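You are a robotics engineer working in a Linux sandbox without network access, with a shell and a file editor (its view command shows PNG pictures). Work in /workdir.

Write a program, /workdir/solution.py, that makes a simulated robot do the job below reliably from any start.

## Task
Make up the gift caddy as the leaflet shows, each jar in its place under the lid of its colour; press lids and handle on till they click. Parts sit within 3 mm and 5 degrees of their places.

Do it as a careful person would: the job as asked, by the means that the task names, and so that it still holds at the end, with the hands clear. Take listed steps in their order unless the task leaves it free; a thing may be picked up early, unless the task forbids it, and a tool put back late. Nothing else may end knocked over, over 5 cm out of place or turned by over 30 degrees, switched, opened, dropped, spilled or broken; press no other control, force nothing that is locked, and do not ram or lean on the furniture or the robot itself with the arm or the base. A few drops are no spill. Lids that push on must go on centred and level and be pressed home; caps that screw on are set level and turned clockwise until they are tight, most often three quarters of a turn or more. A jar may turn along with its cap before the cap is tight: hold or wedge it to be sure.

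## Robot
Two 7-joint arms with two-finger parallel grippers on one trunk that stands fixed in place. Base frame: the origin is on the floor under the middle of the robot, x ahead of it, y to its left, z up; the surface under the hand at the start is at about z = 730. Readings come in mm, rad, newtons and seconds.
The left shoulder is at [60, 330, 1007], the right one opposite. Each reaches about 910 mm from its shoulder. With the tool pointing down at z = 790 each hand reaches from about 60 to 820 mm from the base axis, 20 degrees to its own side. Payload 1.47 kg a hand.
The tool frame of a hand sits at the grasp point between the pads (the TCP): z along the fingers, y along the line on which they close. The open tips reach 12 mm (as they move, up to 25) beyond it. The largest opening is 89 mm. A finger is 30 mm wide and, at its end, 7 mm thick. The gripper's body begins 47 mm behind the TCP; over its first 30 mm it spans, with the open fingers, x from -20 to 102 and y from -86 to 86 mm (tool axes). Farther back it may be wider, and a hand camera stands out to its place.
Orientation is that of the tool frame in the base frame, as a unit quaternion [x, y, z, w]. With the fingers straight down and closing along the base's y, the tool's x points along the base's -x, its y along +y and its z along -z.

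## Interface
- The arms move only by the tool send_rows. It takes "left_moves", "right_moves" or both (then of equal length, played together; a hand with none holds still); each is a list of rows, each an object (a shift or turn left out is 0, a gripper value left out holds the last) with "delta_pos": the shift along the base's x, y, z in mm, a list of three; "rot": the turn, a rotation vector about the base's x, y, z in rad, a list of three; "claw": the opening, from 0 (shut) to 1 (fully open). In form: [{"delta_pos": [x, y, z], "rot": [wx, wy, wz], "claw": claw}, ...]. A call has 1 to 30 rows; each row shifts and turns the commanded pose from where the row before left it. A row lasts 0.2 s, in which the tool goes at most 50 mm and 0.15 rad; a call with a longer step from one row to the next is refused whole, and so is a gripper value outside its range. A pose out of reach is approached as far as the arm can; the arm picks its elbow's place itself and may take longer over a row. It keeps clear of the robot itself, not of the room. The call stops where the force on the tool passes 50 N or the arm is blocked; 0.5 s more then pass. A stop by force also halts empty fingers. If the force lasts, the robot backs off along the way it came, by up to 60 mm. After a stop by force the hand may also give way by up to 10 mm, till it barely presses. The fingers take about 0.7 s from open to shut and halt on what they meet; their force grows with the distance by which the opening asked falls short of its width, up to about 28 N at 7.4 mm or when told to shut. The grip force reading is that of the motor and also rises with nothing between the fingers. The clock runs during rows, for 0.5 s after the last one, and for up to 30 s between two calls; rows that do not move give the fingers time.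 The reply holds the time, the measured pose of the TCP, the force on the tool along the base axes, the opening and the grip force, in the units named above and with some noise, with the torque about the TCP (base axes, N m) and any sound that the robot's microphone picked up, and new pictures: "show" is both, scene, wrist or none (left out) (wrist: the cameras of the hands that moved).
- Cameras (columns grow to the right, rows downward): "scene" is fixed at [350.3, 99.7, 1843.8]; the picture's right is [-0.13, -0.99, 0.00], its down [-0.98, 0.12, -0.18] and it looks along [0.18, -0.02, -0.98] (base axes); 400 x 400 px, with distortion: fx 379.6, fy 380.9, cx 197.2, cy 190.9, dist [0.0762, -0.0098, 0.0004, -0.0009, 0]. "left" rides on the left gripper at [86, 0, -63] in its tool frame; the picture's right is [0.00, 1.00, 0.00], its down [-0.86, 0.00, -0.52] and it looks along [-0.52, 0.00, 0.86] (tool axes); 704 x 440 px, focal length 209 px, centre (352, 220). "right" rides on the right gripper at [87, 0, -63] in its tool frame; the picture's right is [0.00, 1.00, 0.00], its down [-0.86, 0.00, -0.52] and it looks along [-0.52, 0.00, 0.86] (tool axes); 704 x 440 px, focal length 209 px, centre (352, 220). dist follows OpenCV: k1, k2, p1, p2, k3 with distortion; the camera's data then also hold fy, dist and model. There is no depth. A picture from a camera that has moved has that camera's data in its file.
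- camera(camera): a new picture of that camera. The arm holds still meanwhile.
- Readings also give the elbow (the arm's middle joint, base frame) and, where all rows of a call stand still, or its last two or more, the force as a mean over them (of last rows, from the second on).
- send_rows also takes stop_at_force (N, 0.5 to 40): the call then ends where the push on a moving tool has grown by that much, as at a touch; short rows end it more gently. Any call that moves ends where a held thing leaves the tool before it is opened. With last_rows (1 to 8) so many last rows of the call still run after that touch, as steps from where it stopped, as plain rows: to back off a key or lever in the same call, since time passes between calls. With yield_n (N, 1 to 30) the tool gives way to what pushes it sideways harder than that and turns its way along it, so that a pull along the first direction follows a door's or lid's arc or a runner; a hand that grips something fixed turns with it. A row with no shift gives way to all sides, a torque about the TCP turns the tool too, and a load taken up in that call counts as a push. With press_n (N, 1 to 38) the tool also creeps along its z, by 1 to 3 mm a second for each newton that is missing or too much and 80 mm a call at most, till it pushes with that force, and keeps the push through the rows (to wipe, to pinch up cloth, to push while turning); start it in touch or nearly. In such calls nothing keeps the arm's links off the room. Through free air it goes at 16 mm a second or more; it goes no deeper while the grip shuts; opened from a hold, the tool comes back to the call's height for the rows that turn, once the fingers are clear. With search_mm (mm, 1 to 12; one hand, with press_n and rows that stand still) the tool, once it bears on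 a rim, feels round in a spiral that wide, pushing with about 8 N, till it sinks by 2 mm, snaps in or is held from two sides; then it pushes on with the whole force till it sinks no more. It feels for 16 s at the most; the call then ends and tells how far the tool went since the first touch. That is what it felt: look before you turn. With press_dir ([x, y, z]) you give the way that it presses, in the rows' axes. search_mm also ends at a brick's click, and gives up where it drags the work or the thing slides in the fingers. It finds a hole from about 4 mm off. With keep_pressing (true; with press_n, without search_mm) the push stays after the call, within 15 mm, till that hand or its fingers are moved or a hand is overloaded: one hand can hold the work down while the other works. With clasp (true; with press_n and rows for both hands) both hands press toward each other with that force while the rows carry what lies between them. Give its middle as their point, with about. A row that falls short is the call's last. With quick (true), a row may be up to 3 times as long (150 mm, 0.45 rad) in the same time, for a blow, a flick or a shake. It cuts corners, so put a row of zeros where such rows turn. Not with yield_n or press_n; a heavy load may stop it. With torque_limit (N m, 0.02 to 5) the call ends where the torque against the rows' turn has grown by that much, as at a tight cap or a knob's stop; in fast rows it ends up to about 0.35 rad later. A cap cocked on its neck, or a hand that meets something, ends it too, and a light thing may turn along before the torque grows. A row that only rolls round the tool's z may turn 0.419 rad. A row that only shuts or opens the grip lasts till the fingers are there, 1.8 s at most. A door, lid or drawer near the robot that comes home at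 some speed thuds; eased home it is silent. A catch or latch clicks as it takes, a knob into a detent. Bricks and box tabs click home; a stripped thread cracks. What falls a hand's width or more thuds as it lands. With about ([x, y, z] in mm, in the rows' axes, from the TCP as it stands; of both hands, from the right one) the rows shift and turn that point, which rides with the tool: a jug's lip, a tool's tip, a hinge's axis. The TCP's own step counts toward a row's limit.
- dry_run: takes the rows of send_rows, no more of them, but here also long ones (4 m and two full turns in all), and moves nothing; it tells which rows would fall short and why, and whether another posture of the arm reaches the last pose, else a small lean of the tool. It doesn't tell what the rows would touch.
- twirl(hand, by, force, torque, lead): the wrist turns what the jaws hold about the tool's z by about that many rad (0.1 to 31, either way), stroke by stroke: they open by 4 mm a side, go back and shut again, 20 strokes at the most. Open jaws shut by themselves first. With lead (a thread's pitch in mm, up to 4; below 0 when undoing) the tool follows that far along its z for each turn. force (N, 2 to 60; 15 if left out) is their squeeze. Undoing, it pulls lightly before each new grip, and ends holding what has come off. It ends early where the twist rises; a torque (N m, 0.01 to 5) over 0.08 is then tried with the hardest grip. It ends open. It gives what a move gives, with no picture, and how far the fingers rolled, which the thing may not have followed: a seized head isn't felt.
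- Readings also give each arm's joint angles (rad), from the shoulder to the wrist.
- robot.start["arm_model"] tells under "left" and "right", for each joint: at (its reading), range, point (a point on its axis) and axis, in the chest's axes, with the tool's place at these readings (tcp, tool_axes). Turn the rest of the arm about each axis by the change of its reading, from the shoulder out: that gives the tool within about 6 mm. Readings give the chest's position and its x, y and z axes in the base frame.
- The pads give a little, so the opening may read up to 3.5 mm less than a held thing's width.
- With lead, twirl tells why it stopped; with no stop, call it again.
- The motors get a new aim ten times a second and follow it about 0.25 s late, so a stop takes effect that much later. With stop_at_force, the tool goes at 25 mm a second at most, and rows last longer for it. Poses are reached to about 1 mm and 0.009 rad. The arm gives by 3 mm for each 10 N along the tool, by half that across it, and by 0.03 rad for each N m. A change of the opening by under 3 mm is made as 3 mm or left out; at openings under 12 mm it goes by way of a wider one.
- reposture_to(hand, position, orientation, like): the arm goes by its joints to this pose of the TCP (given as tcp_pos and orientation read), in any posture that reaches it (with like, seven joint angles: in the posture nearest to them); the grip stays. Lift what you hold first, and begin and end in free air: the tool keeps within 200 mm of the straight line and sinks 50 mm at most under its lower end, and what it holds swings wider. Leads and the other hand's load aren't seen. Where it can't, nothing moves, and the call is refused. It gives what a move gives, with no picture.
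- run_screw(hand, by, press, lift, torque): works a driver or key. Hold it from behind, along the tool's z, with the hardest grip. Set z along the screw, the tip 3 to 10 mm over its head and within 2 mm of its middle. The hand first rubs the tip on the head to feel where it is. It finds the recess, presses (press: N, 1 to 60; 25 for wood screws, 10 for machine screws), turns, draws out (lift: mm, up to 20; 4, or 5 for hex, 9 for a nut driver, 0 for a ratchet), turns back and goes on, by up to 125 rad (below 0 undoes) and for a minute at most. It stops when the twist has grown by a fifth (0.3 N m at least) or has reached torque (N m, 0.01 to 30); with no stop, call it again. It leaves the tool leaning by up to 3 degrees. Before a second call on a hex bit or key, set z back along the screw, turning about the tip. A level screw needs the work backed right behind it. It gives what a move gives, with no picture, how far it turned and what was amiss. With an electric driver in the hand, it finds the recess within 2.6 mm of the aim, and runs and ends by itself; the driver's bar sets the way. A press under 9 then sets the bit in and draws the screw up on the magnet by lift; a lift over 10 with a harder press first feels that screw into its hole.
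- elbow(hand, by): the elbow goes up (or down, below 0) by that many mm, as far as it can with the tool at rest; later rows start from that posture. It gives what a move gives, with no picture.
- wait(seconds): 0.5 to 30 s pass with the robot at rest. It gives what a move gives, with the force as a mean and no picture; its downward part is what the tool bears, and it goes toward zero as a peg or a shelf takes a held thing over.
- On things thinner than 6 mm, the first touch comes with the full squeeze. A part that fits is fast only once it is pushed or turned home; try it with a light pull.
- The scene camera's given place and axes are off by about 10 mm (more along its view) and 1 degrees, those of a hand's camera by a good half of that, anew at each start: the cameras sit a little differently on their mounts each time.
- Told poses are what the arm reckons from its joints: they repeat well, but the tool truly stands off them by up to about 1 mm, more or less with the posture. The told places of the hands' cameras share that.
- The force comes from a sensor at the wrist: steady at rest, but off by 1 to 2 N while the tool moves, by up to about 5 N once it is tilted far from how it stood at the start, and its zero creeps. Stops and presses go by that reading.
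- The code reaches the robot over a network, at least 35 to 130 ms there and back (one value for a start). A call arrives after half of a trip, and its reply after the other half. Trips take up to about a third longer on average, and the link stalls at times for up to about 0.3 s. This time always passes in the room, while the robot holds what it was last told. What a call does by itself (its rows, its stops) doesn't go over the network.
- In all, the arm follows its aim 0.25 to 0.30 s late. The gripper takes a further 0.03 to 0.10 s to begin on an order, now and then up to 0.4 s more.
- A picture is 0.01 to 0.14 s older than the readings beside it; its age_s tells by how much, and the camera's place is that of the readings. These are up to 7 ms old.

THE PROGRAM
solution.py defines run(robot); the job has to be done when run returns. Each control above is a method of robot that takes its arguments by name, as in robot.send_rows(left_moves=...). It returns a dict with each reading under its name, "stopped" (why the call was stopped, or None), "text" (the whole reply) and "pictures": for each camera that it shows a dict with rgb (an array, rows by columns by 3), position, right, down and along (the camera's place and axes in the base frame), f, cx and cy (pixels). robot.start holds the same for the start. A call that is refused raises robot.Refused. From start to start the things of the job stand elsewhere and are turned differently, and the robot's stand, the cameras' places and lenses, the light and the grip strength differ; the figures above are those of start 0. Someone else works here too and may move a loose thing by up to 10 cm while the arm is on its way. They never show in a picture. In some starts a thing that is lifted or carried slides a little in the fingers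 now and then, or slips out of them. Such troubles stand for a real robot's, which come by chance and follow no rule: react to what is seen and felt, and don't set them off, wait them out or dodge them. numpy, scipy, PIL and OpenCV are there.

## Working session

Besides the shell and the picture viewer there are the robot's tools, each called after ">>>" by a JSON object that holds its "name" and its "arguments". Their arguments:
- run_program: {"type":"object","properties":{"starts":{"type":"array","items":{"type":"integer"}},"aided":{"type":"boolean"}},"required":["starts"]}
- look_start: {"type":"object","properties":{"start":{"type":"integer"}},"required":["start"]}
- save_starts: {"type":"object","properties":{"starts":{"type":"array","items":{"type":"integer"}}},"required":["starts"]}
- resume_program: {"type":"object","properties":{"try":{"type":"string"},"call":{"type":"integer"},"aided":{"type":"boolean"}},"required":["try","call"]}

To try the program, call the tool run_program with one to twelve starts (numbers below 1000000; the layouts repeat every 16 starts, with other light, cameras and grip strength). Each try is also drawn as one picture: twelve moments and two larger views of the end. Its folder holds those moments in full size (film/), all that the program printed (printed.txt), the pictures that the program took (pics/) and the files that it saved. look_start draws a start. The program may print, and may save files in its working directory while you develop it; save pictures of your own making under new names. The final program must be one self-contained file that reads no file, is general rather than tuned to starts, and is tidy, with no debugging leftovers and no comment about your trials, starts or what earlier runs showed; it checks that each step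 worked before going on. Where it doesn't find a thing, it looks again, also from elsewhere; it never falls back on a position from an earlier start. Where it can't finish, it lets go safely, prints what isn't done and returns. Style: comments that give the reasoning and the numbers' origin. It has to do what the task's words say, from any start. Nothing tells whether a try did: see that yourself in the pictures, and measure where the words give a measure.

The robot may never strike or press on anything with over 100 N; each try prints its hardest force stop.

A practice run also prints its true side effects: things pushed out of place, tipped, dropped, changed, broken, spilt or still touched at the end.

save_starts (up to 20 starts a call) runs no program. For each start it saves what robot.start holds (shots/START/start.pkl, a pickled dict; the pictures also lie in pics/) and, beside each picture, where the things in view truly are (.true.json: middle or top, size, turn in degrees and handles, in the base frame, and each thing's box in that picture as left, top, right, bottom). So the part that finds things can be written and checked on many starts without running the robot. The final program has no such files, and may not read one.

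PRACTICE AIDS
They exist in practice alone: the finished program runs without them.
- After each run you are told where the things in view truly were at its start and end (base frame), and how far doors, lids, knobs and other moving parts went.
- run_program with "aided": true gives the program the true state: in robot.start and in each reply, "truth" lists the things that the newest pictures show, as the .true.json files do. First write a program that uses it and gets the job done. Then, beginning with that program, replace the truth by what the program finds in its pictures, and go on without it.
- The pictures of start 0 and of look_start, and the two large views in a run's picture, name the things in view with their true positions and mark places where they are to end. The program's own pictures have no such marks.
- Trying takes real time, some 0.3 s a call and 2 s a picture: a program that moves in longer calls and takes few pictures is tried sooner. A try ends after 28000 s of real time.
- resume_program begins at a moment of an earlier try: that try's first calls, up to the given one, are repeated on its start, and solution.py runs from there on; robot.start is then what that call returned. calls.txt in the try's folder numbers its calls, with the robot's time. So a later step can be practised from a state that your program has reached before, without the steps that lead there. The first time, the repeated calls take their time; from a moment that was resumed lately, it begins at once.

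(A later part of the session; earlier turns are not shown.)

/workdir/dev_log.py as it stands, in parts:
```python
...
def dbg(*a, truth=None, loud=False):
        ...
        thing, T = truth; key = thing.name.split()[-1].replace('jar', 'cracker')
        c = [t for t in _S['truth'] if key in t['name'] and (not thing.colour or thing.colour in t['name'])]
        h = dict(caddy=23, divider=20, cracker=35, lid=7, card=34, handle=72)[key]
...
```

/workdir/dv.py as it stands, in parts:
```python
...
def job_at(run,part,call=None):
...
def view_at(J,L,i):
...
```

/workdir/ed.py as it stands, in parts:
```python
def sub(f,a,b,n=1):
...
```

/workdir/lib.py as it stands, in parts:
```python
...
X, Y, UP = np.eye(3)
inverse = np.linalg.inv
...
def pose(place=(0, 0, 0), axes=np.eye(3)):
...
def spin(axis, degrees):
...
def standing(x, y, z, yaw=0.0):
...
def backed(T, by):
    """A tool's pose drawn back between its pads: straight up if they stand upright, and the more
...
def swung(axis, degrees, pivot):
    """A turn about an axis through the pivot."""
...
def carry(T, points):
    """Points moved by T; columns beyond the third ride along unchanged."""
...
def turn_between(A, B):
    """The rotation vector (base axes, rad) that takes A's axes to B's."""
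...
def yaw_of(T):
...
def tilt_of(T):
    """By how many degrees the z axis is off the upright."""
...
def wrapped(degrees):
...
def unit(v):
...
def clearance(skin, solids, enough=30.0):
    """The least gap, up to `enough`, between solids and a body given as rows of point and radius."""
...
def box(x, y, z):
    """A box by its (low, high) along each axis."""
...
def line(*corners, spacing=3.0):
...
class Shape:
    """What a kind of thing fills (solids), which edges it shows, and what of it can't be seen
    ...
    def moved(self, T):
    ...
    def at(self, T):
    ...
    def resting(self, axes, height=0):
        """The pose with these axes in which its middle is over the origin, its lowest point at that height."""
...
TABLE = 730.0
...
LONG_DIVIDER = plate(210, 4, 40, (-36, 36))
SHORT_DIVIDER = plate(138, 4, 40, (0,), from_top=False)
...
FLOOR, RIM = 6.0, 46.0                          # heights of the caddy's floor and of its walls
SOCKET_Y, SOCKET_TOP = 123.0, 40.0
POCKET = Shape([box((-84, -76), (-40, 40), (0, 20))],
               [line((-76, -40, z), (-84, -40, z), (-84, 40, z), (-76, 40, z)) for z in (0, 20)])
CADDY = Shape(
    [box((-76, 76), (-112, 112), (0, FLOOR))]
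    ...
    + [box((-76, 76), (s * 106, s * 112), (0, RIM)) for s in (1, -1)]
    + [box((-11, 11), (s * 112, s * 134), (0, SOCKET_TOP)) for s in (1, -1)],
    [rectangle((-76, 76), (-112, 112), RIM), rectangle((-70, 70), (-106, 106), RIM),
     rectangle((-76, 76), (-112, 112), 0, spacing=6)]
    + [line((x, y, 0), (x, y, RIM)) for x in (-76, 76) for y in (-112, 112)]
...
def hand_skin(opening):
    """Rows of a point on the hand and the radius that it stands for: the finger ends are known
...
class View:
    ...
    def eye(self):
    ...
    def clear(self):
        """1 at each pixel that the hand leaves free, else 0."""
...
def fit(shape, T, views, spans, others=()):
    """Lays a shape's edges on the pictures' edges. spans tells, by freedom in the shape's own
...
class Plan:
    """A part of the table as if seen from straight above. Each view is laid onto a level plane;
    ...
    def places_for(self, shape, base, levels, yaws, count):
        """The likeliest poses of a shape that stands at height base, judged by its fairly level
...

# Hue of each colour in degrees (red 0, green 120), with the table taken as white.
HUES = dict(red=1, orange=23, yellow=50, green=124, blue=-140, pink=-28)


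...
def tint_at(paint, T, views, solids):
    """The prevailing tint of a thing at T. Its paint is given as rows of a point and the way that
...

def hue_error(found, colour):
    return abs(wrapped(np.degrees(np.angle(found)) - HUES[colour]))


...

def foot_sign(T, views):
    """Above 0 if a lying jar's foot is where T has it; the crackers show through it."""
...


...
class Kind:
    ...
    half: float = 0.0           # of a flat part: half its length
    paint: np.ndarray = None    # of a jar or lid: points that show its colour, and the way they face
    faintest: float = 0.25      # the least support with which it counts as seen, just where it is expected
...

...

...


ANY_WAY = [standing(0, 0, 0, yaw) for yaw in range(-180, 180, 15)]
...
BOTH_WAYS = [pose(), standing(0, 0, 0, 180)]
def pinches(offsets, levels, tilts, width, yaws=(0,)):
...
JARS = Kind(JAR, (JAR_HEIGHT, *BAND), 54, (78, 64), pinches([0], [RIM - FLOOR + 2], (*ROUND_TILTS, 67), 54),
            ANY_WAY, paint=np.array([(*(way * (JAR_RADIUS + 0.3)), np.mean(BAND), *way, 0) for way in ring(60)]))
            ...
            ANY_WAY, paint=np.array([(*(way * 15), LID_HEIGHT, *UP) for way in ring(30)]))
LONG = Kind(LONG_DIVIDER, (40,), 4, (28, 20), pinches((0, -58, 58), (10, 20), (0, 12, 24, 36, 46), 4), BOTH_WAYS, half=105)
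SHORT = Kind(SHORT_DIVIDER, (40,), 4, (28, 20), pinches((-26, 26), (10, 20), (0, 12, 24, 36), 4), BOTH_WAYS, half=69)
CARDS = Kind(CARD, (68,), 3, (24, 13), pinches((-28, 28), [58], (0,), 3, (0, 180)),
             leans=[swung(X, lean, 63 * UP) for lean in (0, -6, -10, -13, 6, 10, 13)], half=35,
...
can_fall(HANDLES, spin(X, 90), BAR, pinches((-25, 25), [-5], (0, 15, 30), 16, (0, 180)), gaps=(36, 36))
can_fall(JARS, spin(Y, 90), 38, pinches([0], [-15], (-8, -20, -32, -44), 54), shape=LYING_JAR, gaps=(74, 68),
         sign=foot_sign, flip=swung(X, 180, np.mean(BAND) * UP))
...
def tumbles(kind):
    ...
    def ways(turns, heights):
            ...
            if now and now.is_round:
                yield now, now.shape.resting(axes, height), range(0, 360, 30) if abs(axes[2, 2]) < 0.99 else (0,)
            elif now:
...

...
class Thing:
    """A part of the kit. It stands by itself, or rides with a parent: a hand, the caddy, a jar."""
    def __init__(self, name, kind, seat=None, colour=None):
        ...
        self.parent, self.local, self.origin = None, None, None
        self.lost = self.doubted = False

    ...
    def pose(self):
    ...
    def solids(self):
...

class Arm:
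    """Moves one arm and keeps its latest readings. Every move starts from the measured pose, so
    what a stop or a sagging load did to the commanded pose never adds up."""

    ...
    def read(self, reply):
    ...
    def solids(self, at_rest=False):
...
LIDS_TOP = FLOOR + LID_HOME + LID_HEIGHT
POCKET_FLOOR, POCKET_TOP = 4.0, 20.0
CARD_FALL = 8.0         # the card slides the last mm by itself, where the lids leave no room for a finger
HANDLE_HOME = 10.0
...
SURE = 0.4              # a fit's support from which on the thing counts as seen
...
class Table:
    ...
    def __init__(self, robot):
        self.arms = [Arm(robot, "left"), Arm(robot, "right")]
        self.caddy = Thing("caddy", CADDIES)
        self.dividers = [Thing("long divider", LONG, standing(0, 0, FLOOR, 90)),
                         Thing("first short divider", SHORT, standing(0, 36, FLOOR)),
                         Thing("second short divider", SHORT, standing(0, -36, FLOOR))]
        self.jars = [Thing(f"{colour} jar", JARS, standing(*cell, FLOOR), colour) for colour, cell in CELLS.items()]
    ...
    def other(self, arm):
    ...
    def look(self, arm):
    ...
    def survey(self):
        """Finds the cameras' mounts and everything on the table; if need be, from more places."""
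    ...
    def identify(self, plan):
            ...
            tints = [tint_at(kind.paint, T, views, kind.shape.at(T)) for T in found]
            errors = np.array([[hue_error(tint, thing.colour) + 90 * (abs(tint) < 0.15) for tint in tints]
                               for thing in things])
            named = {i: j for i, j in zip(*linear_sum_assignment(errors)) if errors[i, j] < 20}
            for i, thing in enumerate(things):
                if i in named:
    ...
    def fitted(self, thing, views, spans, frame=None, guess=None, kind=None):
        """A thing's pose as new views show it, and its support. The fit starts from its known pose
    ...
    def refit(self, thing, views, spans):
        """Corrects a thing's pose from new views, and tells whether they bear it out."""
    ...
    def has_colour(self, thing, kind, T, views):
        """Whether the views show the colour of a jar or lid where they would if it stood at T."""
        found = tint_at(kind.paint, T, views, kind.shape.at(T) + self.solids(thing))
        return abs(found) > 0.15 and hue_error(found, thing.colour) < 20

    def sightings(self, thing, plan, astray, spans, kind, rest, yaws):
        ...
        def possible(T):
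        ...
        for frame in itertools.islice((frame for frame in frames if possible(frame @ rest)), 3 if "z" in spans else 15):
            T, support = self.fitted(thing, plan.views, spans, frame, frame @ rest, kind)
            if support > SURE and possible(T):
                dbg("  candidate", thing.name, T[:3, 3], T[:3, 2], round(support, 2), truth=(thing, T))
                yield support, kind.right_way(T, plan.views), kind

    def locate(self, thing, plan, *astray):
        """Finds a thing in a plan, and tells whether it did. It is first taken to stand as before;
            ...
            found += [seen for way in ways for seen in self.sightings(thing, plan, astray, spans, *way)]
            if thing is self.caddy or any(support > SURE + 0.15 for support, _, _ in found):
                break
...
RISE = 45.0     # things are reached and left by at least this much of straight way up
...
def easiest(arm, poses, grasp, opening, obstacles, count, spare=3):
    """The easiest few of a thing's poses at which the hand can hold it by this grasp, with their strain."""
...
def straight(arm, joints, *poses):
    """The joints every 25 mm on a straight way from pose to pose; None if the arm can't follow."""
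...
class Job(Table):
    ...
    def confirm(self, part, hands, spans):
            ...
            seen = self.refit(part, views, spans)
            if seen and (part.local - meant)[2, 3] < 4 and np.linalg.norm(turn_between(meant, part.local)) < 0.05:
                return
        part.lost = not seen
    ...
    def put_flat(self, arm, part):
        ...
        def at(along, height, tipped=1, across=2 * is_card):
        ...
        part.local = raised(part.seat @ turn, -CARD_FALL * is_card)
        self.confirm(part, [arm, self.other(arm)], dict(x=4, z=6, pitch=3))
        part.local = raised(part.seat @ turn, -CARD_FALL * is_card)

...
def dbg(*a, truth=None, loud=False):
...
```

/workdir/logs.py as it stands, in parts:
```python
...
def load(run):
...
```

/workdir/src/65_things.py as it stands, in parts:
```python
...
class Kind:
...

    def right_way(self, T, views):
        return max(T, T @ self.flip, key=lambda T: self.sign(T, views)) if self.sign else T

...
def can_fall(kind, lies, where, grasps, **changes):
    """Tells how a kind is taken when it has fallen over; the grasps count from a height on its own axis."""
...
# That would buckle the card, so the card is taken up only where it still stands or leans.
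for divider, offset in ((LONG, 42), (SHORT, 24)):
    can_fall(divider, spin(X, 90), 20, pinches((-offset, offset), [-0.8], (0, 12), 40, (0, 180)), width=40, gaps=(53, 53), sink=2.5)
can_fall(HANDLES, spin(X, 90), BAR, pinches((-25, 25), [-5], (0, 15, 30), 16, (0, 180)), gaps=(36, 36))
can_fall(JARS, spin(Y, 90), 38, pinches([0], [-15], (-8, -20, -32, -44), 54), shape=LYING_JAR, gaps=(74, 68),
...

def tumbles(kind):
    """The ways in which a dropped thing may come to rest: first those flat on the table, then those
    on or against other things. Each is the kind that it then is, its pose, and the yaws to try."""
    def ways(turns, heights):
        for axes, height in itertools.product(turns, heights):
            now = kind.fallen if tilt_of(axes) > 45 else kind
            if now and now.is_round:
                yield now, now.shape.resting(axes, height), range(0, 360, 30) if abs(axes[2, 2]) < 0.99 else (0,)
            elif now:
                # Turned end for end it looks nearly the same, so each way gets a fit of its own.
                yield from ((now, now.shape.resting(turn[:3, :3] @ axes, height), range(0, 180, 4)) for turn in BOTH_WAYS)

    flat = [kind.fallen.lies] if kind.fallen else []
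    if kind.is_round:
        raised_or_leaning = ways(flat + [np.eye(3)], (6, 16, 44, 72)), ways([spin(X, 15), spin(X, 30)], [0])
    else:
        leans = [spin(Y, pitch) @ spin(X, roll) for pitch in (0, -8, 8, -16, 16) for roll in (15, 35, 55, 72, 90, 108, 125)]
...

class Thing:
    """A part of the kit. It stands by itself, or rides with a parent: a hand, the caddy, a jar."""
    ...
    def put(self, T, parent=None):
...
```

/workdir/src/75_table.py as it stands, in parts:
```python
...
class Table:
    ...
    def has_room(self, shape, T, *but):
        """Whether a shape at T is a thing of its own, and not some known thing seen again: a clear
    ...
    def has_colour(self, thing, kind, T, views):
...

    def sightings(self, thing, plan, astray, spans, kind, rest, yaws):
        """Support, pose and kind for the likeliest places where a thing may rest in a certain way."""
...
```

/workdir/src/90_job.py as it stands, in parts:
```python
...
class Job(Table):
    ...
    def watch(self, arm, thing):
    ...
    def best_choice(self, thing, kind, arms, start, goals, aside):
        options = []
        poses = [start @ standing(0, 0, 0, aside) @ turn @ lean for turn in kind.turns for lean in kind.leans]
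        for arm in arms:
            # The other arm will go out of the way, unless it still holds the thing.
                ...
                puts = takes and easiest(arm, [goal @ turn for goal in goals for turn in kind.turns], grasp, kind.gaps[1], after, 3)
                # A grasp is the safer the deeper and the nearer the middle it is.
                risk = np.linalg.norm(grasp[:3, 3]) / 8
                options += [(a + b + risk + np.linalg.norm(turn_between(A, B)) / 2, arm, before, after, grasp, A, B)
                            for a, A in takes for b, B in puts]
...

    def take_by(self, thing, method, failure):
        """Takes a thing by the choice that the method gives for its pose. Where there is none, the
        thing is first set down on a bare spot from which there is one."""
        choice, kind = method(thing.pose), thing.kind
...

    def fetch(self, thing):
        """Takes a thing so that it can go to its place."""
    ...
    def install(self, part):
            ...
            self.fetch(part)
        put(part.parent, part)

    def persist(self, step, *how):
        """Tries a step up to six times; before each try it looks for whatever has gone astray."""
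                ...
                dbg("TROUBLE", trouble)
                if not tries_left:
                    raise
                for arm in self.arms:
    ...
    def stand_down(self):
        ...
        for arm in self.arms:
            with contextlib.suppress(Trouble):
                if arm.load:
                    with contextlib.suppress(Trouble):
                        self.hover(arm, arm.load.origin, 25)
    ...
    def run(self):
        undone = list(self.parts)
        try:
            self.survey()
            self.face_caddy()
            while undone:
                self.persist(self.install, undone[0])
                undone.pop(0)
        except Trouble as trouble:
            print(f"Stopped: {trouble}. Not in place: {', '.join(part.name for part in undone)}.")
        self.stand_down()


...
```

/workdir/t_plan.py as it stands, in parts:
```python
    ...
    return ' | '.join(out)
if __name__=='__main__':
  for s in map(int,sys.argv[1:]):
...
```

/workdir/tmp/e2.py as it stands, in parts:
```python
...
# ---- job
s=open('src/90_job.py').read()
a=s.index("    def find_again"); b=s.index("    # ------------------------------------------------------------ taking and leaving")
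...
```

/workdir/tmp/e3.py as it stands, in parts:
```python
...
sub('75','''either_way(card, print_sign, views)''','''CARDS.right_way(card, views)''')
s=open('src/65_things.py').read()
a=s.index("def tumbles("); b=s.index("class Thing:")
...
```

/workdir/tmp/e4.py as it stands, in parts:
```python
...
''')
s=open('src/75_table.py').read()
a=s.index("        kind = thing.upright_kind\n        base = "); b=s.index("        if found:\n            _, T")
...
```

```bash
cd /workdir && cat ed.py && cat > tmp/e5.py <<'E'
from ed import sub
sub('35','''POCKET = Shape([box((-84, -76), (-40, 40), (0, 20))],
               [line((-76, -40, z), (-84, -40, z), (-84, 40, z), (-76, 40, z)) for z in (0, 20)])
''','''POCKET_FLOOR, POCKET_TOP = 4.0, 20.0
''')
sub('35','''    + [box((-11, 11), (s * 112, s * 134), (0, SOCKET_TOP)) for s in (1, -1)],
''','''    + [box((-11, 11), (s * 112, s * 134), (0, SOCKET_TOP)) for s in (1, -1)]
    + [box((-84, -81), (-40, 40), (0, POCKET_TOP))],
''')
sub('75','POCKET_FLOOR, POCKET_TOP = 4.0, 20.0\n','')
sub('62','''# Hue of each colour in degrees (red 0, green 120), with the table taken as white.
HUES = dict(red=1, orange=23, yellow=50, green=124, blue=-140, pink=-28)
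''','''# Hue of each colour in degrees (red 0, green 120) and how far it may be off, with the table taken
# as white. The dividers' pale wood has 36, more where it is overexposed; the caddy's dark wood 26.
HUES = dict(red=(1, 20), orange=(23, 20), yellow=(50, 20), green=(124, 20), blue=(-140, 20), pink=(-28, 20), pale=(45, 14))
''')
sub('62','''def hue_error(found, colour):
    return abs(wrapped(np.degrees(np.angle(found)) - HUES[colour]))
''','''def mismatch(found, colour):
    """Below 1 if a tint passes for that colour; a nearly grey one passes for none."""
    hue, slack = HUES[colour]
    return abs(wrapped(np.degrees(np.angle(found)) - hue)) / slack + 4 * (abs(found) < 0.14)
''')
sub('75','''            errors = np.array([[hue_error(tint, thing.colour) + 90 * (abs(tint) < 0.15) for tint in tints]
                               for thing in things])
            named = {i: j for i, j in zip(*linear_sum_assignment(errors)) if errors[i, j] < 20}
''','''            errors = np.array([[mismatch(tint, thing.colour) for tint in tints] for thing in things])
            named = {i: j for i, j in zip(*linear_sum_assignment(errors)) if errors[i, j] < 1}
''')
sub('75','''        """Whether the views show the colour of a jar or lid where they would if it stood at T."""
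        found = tint_at(kind.paint, T, views, kind.shape.at(T) + self.solids(thing))
        return abs(found) > 0.15 and hue_error(found, thing.colour) < 20
''','''        """Whether the views show a thing's colour where they would if it stood at T."""
        return mismatch(tint_at(kind.paint, T, views, kind.shape.at(T) + self.solids(thing)), thing.colour) < 1
''')
sub('75','''Thing("long divider", LONG, standing(0, 0, FLOOR, 90)),''','''Thing("long divider", LONG, standing(0, 0, FLOOR, 90), "pale"),''')
sub('75','''SHORT, standing(0, 36, FLOOR)),''','''SHORT, standing(0, 36, FLOOR), "pale"),''')
sub('75','''SHORT, standing(0, -36, FLOOR))]''','''SHORT, standing(0, -36, FLOOR), "pale")]''')
sub('65','''    paint: np.ndarray = None    # of a jar or lid: points that show its colour, and the way they face''','''    paint: np.ndarray = None    # points that show its colour, and the way they face''')
sub('65','''LONG = Kind(LONG_DIVIDER, (40,), 4, (28, 20), pinches((0, -58, 58), (10, 20), (0, 12, 24, 36, 46), 4), BOTH_WAYS, half=105)
SHORT = Kind(SHORT_DIVIDER, (40,), 4, (28, 20), pinches((-26, 26), (10, 20), (0, 12, 24, 36), 4), BOTH_WAYS, half=69)
''','''LONG, SHORT = (
    Kind(shape, (40,), 4, (28, 20), pinches(offsets, (10, 20), (0, 12, 24, 36, 46), 4), BOTH_WAYS, half=half,
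         paint=np.array([(x * half, 2.3 * s, z, 0, s, 0) for x in np.linspace(-0.9, 0.9, 8) for z in (8, 32) for s in (1, -1)]))
    for shape, offsets, half in ((LONG_DIVIDER, (0, -58, 58), 105), (SHORT_DIVIDER, (-26, 26), 69)))
''')
sub('75','''            T, support = self.fitted(thing, plan.views, spans, frame, frame @ rest, kind)
            if support > SURE and possible(T):
''','''            T, support = self.fitted(thing, plan.views, spans, frame, frame @ rest, kind)
            if support > kind.faintest:
                # The plan's guess may have been farther off than the spans.
                T, support = self.fitted(thing, plan.views, spans, T @ inverse(rest), T, kind)
            if support > SURE and possible(T):
''')
sub('65','range(0, 360, 30) if abs(axes[2, 2])','range(0, 360, 15) if abs(axes[2, 2])')
sub('75','any(support > SURE + 0.15 for','any(support > SURE + 0.2 for')
sub('90','''            if seen and (part.local - meant)[2, 3] < 4 and np.linalg.norm(turn_between(meant, part.local)) < 0.05:
''','''            if seen and carry(part.local - meant, part.kind.shape.skin)[:, 2].max() < 5:
''')
sub('90','dict(x=4, z=6, pitch=3))\n        part.local','dict(x=3, y=1, z=6, roll=3, pitch=3))\n        part.local')
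E
python tmp/e5.py 2>&1 || PYTHONPATH=. python tmp/e5.py; sed -i "s/(not thing.colour or thing.colour in t\['name'\])/(thing.colour in (None, 'pale') or thing.colour in t['name'])/" dev_log.py; python build.py; cat > t_loc.py <<'E'
from dv import *
import time,sys
LOG=[]
lib.dbg=lambda *a,**k: LOG.append(' '.join(map(str,a)))
CASES=[('020_start28',1,(63,65,67),(596,87,748)),('020_start30',1,(66,68,70),(533,79,748)),('020_start17',4,(121,123),(691,377,757)),
       ('019_start25',3,(115,117,119),(396,129,757)),('018_start28',2,(83,85),(479,79,734))]
ims=[]
for k in map(int,sys.argv[1:]):
    run,part,calls,c=CASES[k]
    J,L=job_at(run,part); V=[view_at(J,L,i) for i in calls]; th=J.parts[part]; th.origin=th.pose; last=th.pose[:3,3]
    plan=Plan(V,last[:2]-250,last[:2]+250); LOG.clear(); t=time.time()
    if k==3: J.locate(J.lids[3],plan,th)
    ok=J.locate(th,plan); mid=carry(th.pose,(20 if part<3 else 35)*UP)
    print(run,ok,f'{time.time()-t:.0f}s',mid-c,th.pose[:3,2].round(2),len(LOG),sorted([l.split()[-1] for l in LOG])[::-1][:8])
    ims+=[draw(v,[(th.kind.shape,th.pose)],size=300) for v in (V*2)[:3]]
    pickle.dump((th.pose,th.kind is not th.upright_kind),open(f'tmp/loc{k}.pkl','wb'))
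grid(ims,3,'a'+sys.argv[1])
E
(python t_loc.py 0 2 3 & python t_loc.py 1 4; wait)
```

```text
def sub(f,a,b,n=1):
    import glob
    f=glob.glob(f'src/{f}*')[0]; s=open(f).read()
    assert s.count(a)>=1,('missing',f,a[:60]); assert n!=1 or s.count(a)==1,('many',f,a[:60])
    open(f,'w').write(s.replace(a,b))
020_start28 True 132s [ 0.5  0.2 -0.8] [1.  0.2 0. ] 24 ['0.73', '0.71', '0.71', '0.69', '0.69', '0.67', '0.66', '0.66']
020_start17 True 3s [-0.2  2.1 -0.3] [-0.6 -0.8 -0. ] 2 ['0.67', '0.67']
019_start25 True 8s [-1.4  1.6 -0.3] [ 0.8 -0.7  0. ] 3 ['0.79', '0.62', '0.5']
020_start30 True 143s [-1.3  0.4  0.4] [-1.   0.   0.1] 36 ['0.85', '0.82', '0.82', '0.8', '0.79', '0.78', '0.78', '0.77']
018_start28 True 3s [-0.3 -0.3 -2. ] [-1. -0.  0.] 2 ['0.68', '0.6']
```

```bash
cd /workdir && cat > tmp/e5.py <<'E'
from ed import sub
import re
s=open('src/65_things.py').read()
a=s.index('def tumbles(kind):'); b=s.index('class Thing:')
s=s[:a]+'''def tumbles(kind):
    """The ways in which a dropped thing may come to rest, the likelier ones first: flat on the table,
    on other things, or against them. Each is its pose over the origin and the yaws to try."""
    flat = [kind.fallen.lies] if kind.fallen else []
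    if kind.is_round:
        ways = [*itertools.product(flat, [0]), *itertools.product(flat + [np.eye(3)], (6, 16, 44, 72)),
                (spin(X, 15), 0), (spin(X, 30), 0)]
    else:
        leans = [spin(Y, pitch) @ spin(X, roll) for pitch in (0, -8, 8, -16, 16) for roll in (72, 55, 35, 15, 90)]
        ways = [*itertools.product(flat, (0, 16, 44)), *itertools.product(leans, [0])]
    for axes, height in ways:
        yaws = range(0, 360, 4) if not kind.is_round else range(0, 360, 15) if abs(axes[2, 2]) < 0.99 else (0,)
        yield kind.when(axes).shape.resting(axes, height), yaws


'''+s[b:]
open('src/65_things.py','w').write(s)
sub('65','''    def right_way(self, T, views):
''','''    def when(self, T):
        """The kind that it is in this pose."""
        return self.fallen if self.fallen and tilt_of(T) > 55 else self

    def right_way(self, T, views):
''')
sub('65','''for divider, offset in ((LONG, 42), (SHORT, 24)):
    can_fall(divider, spin(X, 90), 20, pinches((-offset, offset), [-0.8], (0, 12), 40, (0, 180)), width=40, gaps=(53, 53), sink=2.5)
''','''for divider, offsets in ((LONG, (-88, -42, 42, 88)), (SHORT, (-52, -24, 24, 52))):
    can_fall(divider, spin(X, 90), 20, [pose(axes=spin(X, roll)) @ grasp for roll in (0, -14, 14, -28, 28) for grasp in pinches(
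        offsets, -20 * np.sin(np.radians(abs(roll))) + np.array([-0.8, 0.5]), (0,), 40, (0, 180))],
        width=40, gaps=(53, 53), sink=2.5, flip=swung(X, 180, 20 * UP), sign=functools.partial(notch_sign, divider.shape))
''')
sub('62','''def foot_sign(T, views):''','''def notch_sign(shape, T, views):
    """The higher, the better the views bear out a divider with its notches where T has them."""
    return fit(shape, T, views, dict(x=0.5))[1]


def foot_sign(T, views):''')
s=open('src/75_table.py').read()
a=s.index('    def sightings(')
s=s[:a]+'''    def sightings(self, thing, plan, astray, rest, yaws, spans):
        """Support and pose for the likeliest places where a thing may rest in a certain way."""
        kind = thing.upright_kind.when(rest)

        def possible(T):
            return ((not thing.colour or self.has_colour(thing, kind, T, plan.views))
                    and self.has_room(kind.shape, T, thing, *astray))

        levels = [rest[2, 3] + level for level in kind.levels if tilt_of(rest) < 1]
        frames = plan.places_for(kind.shape.moved(rest), TABLE, levels, yaws, 60)
        for frame in itertools.islice((frame for frame in frames if possible(frame @ rest)), 3 if "z" in spans else 15):
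            T, support = self.fitted(thing, plan.views, spans, frame, frame @ rest, kind)
            if support > kind.faintest:
                # The plan's guess may have been farther off than the spans, or end for end.
                T = kind.right_way(T, plan.views)
                T, support = self.fitted(thing, plan.views, spans, standing(*T[:3, 3], yaw_of(frame)), T, kind)
            if support > SURE and possible(T):
                dbg("  candidate", thing.name, T[:3, 3], T[:3, 2], round(support, 2), truth=(thing, T))
                yield support, T

    def locate(self, thing, plan, *astray):
        """Finds a thing in a plan, and tells whether it did. It is first taken to stand as before;
        the ways that it may have fallen are tried only as long as nothing fits well. Where it
        doesn't rest on the table the fit is free to tilt, and so has to be the better to count."""
        kind, found = thing.upright_kind, [(0, None)]
        height = (thing.pose if thing.origin is None else thing.origin)[2, 3] - TABLE
        level, free = dict(x=5, y=5, yaw=6), dict(x=4, y=4, z=4, roll=8, pitch=4, yaw=3)
        stands = pose(height * UP), (0,) if kind.is_round else range(0, 180, 3)
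        for number, way in enumerate([stands, *(tumbles(kind) if thing is not self.caddy else ())]):
            spans, handicap = (level, 0) if number <= kind.is_round else (free, 0.08)
            found += [(support - handicap, T) for support, T in self.sightings(thing, plan, astray, *way, spans)]
            support, T = max(found, key=lambda seen: seen[0])
            if support > SURE + 0.2:
                break
        if support:
            thing.kind = kind.when(T)
            thing.put(T)
        return support > 0
'''
open('src/75_table.py','w').write(s)
E
PYTHONPATH=. python tmp/e5.py; python build.py; (python t_loc.py 0 2 3 & python t_loc.py 1 4; wait)
```

```text
020_start28 True 4s [ 0.5  0.2 -1.1] [1.  0.2 0. ] 1 ['0.69']
020_start17 True 1s [-0.2  2.1 -0.3] [-0.6 -0.8  0. ] 2 ['0.66', '0.66']
019_start25 True 12s [-0.   2.5  2.2] [ 0.8 -0.7  0. ] 3 ['0.79', '0.61', '0.44']
020_start30 True 12s [-1.4  0.4  1. ] [-1.   0.   0.1] 2 ['0.82', '0.48']
018_start28 True 15s [-0.1  0.2 -1. ] [-1.  -0.  -0.1] 6 ['0.69', '0.65', '0.65', '0.65', '0.52', '0.43']
```

```bash
cd /workdir && cat > tmp/e5.py <<'E'
from ed import sub
sub('75','level, free = dict(x=5, y=5, yaw=6)','level, free = dict(x=8, y=8, yaw=8)')
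sub('65','''    def right_way(self, T, views):
''','''    def as_gripped(self, T):
        """The poses that it may take as the pads close on it; if it leans, they also straighten it."""
        ways = [T @ lean for lean in self.leans]
        if self.lies is None and tilt_of(T) > 8:
            axis, pivot = unit(np.cross(T[:3, 2], UP)), carry(T, 0.75 * self.levels[0] * UP)
            ways += [swung(axis, share * min(tilt_of(T), 30), pivot) @ T for share in (0.5, 1)]
        return ways

    def right_way(self, T, views):
''')
sub('90','''        poses = [start @ standing(0, 0, 0, aside) @ turn @ lean for turn in kind.turns for lean in kind.leans]
''','''        poses = [T @ standing(0, 0, 0, aside) @ turn for T in kind.as_gripped(start) for turn in kind.turns]
''')
sub('90','''                # A grasp is the safer the deeper and the nearer the middle it is.
                risk = np.linalg.norm(grasp[:3, 3]) / 8
''','''                # A grasp is the safer the deeper, the nearer the middle and the more square-on it is.
                risk = np.linalg.norm(grasp[:3, 3]) / 8 + 40 * (1 - np.abs(grasp[:3, 1]).max())
''')
sub('65','''pinches([0], [-15], (-8, -20, -32, -44), 54), shape''','''pinches((0, -12), [-15], (0, -10, -20, -32, -44, 15, 30), 54, (0, 180)), shape''')
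sub('65','self.lost = self.doubted = False','self.lost = self.doubted = self.done = False')
s=open('src/90_job.py').read()
a=s.index('    def take_by('); b=s.index('    def fetch(')
s=s[:a]+'''    def move_aside(self, thing, suits):
        """Sets a loose thing down on a bare spot that suits; tells whether there was a way."""
        kind = thing.kind
        if thing.parent or not (kind.is_round or kind.lies is not None):
            return False
        rest = pose() if kind.lies is None else kind.shape.resting(kind.lies)
        for spot in self.free_spots(thing):
            goals = [spot @ turn @ rest for turn in ([pose()] if kind.is_round else ANY_WAY[::3])]
            for choice in filter(None, (self.choose(thing, thing.pose, [goal]) for goal in goals)):
                if suits(choice.goal):
                    self.take(thing, choice)
                    self.set_down(choice.arm, choice.goal, kind)
                    return True
        return False

    def make_room(self, thing):
        """Takes the nearest neighbour away that can be: a short divider may go in before its twin,
        a jar or lid goes to a bare spot. Tells whether there was one."""
        skin = carry(thing.pose, thing.kind.shape.skin)
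        gaps = {part: clearance(skin, part.solids(), 90) for part in self.parts if part is not thing and not part.parent}
        for part in sorted((part for part in gaps if gaps[part] < 90), key=gaps.get):
            if part.kind is thing.upright_kind is SHORT:
                self.install(part)
                return True
            if self.move_aside(part, lambda T: clearance(skin, part.kind.shape.at(T), 100) == 100):
                return True
        return False

    def take_by(self, thing, method, failure):
        """Takes a thing by the choice that the method gives for its pose. Where there is none, the
        thing is first set down where there is one, or else its neighbours are taken away."""
        for _ in range(4):
            choice = method(thing.pose)
            if choice:
                self.take(thing, choice)
                return choice
            if not (self.move_aside(thing, method) or self.make_room(thing)):
                break
        raise Impasse(failure)

    def set_upright(self, thing):
        """Takes up a thing that has fallen over. A jar is stood on a bare spot. Anything else is
        held upright in mid-air, for the other hand to take it over."""
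        failure = f"no hand can set the {thing.name} upright"
        if thing.upright_kind is JARS:
            choice = self.take_by(thing, lambda start: self.choose(
                thing, start, [spot @ turn for spot in self.free_spots(thing)[:4] for turn in ANY_WAY]), failure)
            return self.set_down(choice.arm, choice.goal, JARS)
        goals = [standing(x, y, TABLE + 170) @ turn for x, y in ((480, 0), (480, 90), (540, 40))
                 for turn in ([pose()] if thing.kind.is_round else ANY_WAY[::2])]
        givers = [arm for arm in self.arms if self.choose(thing, goals[0], [self.seat_of(thing)], [self.other(arm)], thing.upright_kind)]
        choice = self.take_by(thing, lambda start: givers and self.choose(thing, start, goals, givers), failure)
        self.travel(choice.arm, self.way_to(choice.arm, choice.goal @ inverse(thing.local)))
        views = [self.look(choice.arm)] + self.watch(self.other(choice.arm), thing)
        self.refit(thing, views, dict(x=4, y=4, z=4, roll=8, pitch=4, yaw=3))

'''+s[b:]
open('src/90_job.py','w').write(s)
sub('70','''class Arm:
''','''class Impasse(Trouble):
    """A step can't be done, so that trying it again is of no use."""


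class Arm:
''')
sub('90','''        put(part.parent, part)
''','''        put(part.parent, part)
        part.done = True
''')
sub('90','if not tries_left:\n                    raise','if not tries_left or isinstance(trouble, Impasse):\n                    raise')
sub('90','''        undone = list(self.parts)
        try:
            self.survey()
            self.face_caddy()
            while undone:
                self.persist(self.install, undone[0])
                undone.pop(0)
        except Trouble as trouble:
            print(f"Stopped: {trouble}. Not in place: {', '.join(part.name for part in undone)}.")
''','''        try:
            self.survey()
            self.face_caddy()
            for part in self.parts:
                if not part.done:
                    self.persist(self.install, part)
        except (Trouble, self.robot.Refused) as trouble:
            print(f"Stopped: {trouble}. Not in place: {', '.join(part.name for part in self.parts if not part.done)}.")
''')
sub('90','''            with contextlib.suppress(Trouble):
                if arm.load:
                    with''','''            with contextlib.suppress(Trouble, self.robot.Refused):
                if arm.load:
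                    with''')
sub('75','''        self.arms = [Arm(robot, "left"), Arm(robot, "right")]
''','''        self.robot, self.arms = robot, [Arm(robot, "left"), Arm(robot, "right")]
''')
E
PYTHONPATH=. python tmp/e5.py; python build.py; cat > t_up.py <<'E'
from dv import *
import time,sys
CASES=[('020_start28',1),('020_start30',1),('020_start17',4),('019_start25',3),('018_start28',2)]
lib.dbg=lambda *a,**k: print('     ',*a) if V_ else None
V_='-v' in sys.argv
def rest(J):
    for a in J.arms: a.pose,a.joints,a.opening,a.load=a.rest,a.rest_joints,88.8,None
def mock(J):
    def take(thing,ch):
        arm=ch.arm; giver=J.other(arm); kind=thing.upright_kind if giver.load else thing.kind
        T=thing.pose@ch.turn@ch.grasp; print('  take',thing.name,arm.side,'at',T[:3,3],'lean',round(180-tilt_of(T)),'grasp',ch.grasp[:3,3],ch.grasp[:3,1].round(2),'->',ch.goal[:3,3],round(yaw_of(ch.goal)),f'{time.time()-t:.0f}s',flush=True)
        rest(J); arm.pose=T; arm.joints=straight(arm,ch.joints,backed(T,RISE),T)[-1]; arm.opening=kind.width; arm.load=thing
        thing.parent,thing.local,thing.kind=arm,inverse(ch.grasp),kind
    def set_down(arm,goal,kind):
        th=arm.load; th.kind=kind; th.put(goal); rest(J); print('  set down',goal[:3,3],round(tilt_of(goal)))
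    def travel(arm,way):
        assert way; arm.joints=straight(arm,way.joints,*way.down)[-1]; arm.pose=way.down[-1]
    def put(arm,p): p.put(J.seat_of(p),J.caddy); rest(J); print('  put',p.name)
    J.take,J.set_down,J.travel=take,set_down,travel; J.put_flat=J.put_jar=J.put_lid=J.put_handle=put
    J.look=lambda a:None; J.watch=lambda *a:[]; J.refit=lambda *a:True
if __name__=='__main__':
  for k in map(int,[a for a in sys.argv[1:] if a!='-v']):
    run,part=CASES[k]; J,L=job_at(run,part); th=J.parts[part]; th.origin=th.pose; T,_=pickle.load(open(f'tmp/loc{k}.pkl','rb'))
    th.kind=th.kind.when(T); th.put(T); rest(J); mock(J); t=time.time(); print(run,round(tilt_of(T)))
    try: J.install(th)
    except Trouble as e: print('  FAIL',e)
    print(f'  {time.time()-t:.0f}s')
E
(python t_up.py 0 2 3 > tmp/a.txt 2>&1 & python t_up.py 1 4 > tmp/b.txt 2>&1; wait); cat tmp/a.txt tmp/b.txt
```

```text
020_start28 88
  take first short divider left at [594.5 111.6 766.1] lean 12 grasp [24.  19.1 24.8] [ 0.   0.2 -1. ] -> [480.  90. 900.] 150 2s
  take first short divider right at [510.2  72.6 938.9] lean 36 grasp [-34.9   0.   38.9] [-0. -1.  0.] -> [740.6 121.3 736. ] -6 2s
  put first short divider
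  2s
020_start17 90
  take yellow jar left at [695.8 386.6 763.8] lean 0 grasp [-7.1 -0.  26. ] [-0.  1.  0.] -> [700.  335.  756.7] -90 3s
  set down [700.  335.  756.7] 90
  take yellow jar left at [700.  295.2 767.6] lean 20 grasp [-10.9   0.   39.8] [-0. -1.  0.] -> [400. -60. 730.] -45 4s
  set down [400. -60. 730.] 0
  take yellow jar left at [396.5 -56.5 798.7] lean 30 grasp [-5.   0.  68.7] [-0. -1.  0.] -> [769.7  94.2 736. ] -60 5s
  put yellow jar
  5s
019_start25 89
  take pink lid left at [370.2 106.1 753.4] lean 0 grasp [ 0.   0.  23.4] [ 0. -1.  0.] -> [430. 300. 730.] 0 7s
  set down [430. 300. 730.] 0
  take red jar left at [392.3 132.2 770.8] lean 33 grasp [-11.7   0.   31.8] [-0. -1.  0.] -> [430.  60. 730.] -30 10s
  set down [430.  60. 730.] 0
  take red jar left at [428.9  60.6 797.3] lean 15 grasp [-1.2  0.  67.3] [-0. -1.  0.] -> [781.1 249.2 736. ] -15 11s
  put red jar
  11s
020_start30 85
  take first short divider right at [528.9 103.7 768.2] lean 9 grasp [-24.   19.1  24.8] [ 0.   0.2 -1. ] -> [540.  40. 900.] -150 1s
  take first short divider left at [514.3  25.2 938.7] lean 24 grasp [-29.7   0.   38.7] [-0. -1.  0.] -> [746.7 157.5 736. ] -15 1s
  put first short divider
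  1s
018_start28 95
  take pink jar left at [529.7 210.1 794.1] lean 0 grasp [ 0.   0.  64.1] [ 0. -1.  0.] -> [520. 390. 730.] 0 12s
  set down [520. 390. 730.] 0
  take red lid right at [371.7  31.3 753.4] lean 0 grasp [ 0.   0.  23.4] [ 0. -1.  0.] -> [ 460. -210.  730.] 15 25s
  set down [ 460. -210.  730.] 0
  take green lid left at [562.9 -88.9 753.4] lean 0 grasp [ 0.   0.  23.4] [ 0. -1.  0.] -> [ 550. -120.  730.] -45 38s
  set down [ 550. -120.  730.] 0
  FAIL no hand can set the second short divider upright
  41s
```

```bash
cd /workdir && cat > tmp/e5.py <<'E'
from ed import sub
sub('65','(SHORT, (-52, -24, 24, 52))','(SHORT, (-52, -20, 20, 52))')
sub('90','''                takes = easiest(arm, poses, grasp, kind.gaps[0], before, 3)
''','''                takes = [(cost, T) for cost, T in easiest(arm, poses, grasp, kind.gaps[0], before, 3)
                         if can_close(T @ grasp, kind, before)]
''')
sub('80','''def drawn_in(''','''def can_close(T, kind, obstacles):
    """Whether nothing else stands between the fingers when they come to grip a thing."""
    return all(clearance(carry(T, hand_skin(opening)), obstacles, 1) > 0 for opening in range(kind.width, kind.gaps[0], 6))


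def drawn_in(''')
sub('65','    width: float                # between','    width: int                  # between')
E
PYTHONPATH=. python tmp/e5.py; python build.py;  (python t_up.py 0 2 > tmp/a.txt 2>&1 & python t_up.py 1 4 > tmp/b.txt 2>&1; wait); cat tmp/a.txt tmp/b.txt
cat > x_drop.py <<'E'

# ---- DEV ONLY: let things fall on purpose, to practise the recovery
_send = Arm.send
_dropped = set()
def _dropping(arm, rows, **o):
    t = arm.load
    if t and not o and len(rows) > 5 and t.name not in _dropped and any(k in t.name for k in DROP) and 'rot' in rows[0] and abs(t.pose[2, 3] - t.origin[2, 3]) < 20:
        _dropped.add(t.name)
        rng = np.random.default_rng(int(abs(arm.mount[:3, 3].sum()) * 1e4) + len(_dropped))
        k = int(rng.integers(*ROWS))
        rows = [dict(r) for r in rows[:k + 1]]; rows[-1]['claw'] = min(1, (arm.opening + 25) / 89)
        _send(arm, rows); _send(arm, [dict(delta_pos=[0, 0, 0])] * 2); r = _send(arm, [dict(claw=0)])
        dbg('   DROPPED', t.name, k, arm.opening, loud=True); arm.stopped = 'dropped'
        return r
    return _send(arm, rows, **o)
Arm.send = _dropping
_install = Job.install
def _limited(job, part):
    if job.parts.index(part) >= LAST: raise Impasse('enough')
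    return _install(job, part)
Job.install = _limited
E
echo "DROP=('divider',); ROWS=(3,7); LAST=3" > x_cfg.py; python build.py dev x_drop.py x_cfg.py
```

```text
020_start28 88
  take first short divider left at [590.7 106.5 770. ] lean 2 grasp [20.  23.3 20. ] [ 0.  0. -1.] -> [480.  90. 900.] 150 3s
  take first short divider right at [510.2  72.6 938.9] lean 36 grasp [-34.9   0.   38.9] [-0. -1.  0.] -> [740.6 121.3 736. ] -6 3s
  put first short divider
  3s
020_start17 90
  take yellow jar left at [695.8 386.6 763.8] lean 0 grasp [-7.1 -0.  26. ] [-0.  1.  0.] -> [700.  335.  756.7] -90 3s
  set down [700.  335.  756.7] 90
  take yellow jar left at [700.  295.2 767.6] lean 20 grasp [-10.9   0.   39.8] [-0. -1.  0.] -> [400. -60. 730.] -45 5s
  set down [400. -60. 730.] 0
  take yellow jar left at [396.5 -56.5 798.7] lean 30 grasp [-5.   0.  68.7] [-0. -1.  0.] -> [769.7  94.2 736. ] -60 7s
  put yellow jar
  7s
020_start30 85
  take second short divider left at [509.6 106.6 778.8] lean 0 grasp [-26.    0.   44.8] [ 0. -1.  0.] -> [727.8  88.1 736. ] -15 6s
  put second short divider
  take first short divider right at [534.   99.8 771.9] lean 6 grasp [-20.   23.3  20. ] [ 0.  0. -1.] -> [540.  40. 900.] -150 8s
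  take first short divider left at [516.2  26.3 937.3] lean 12 grasp [-27.5   0.   37.3] [-0. -1.  0.] -> [746.7 157.5 736. ] -15 8s
  put first short divider
  8s
018_start28 95
  take second short divider right at [476.6  60.1 758.1] lean 6 grasp [20.  24.6 20. ] [ 0.  0. -1.] -> [540.  40. 900.] -150 1s
  take second short divider left at [563.8  53.7 937.3] lean 12 grasp [-27.5   0.   37.3] [-0. -1.  0.] -> [732.5  51.9 736. ] -5 2s
  put second short divider
  2s
```

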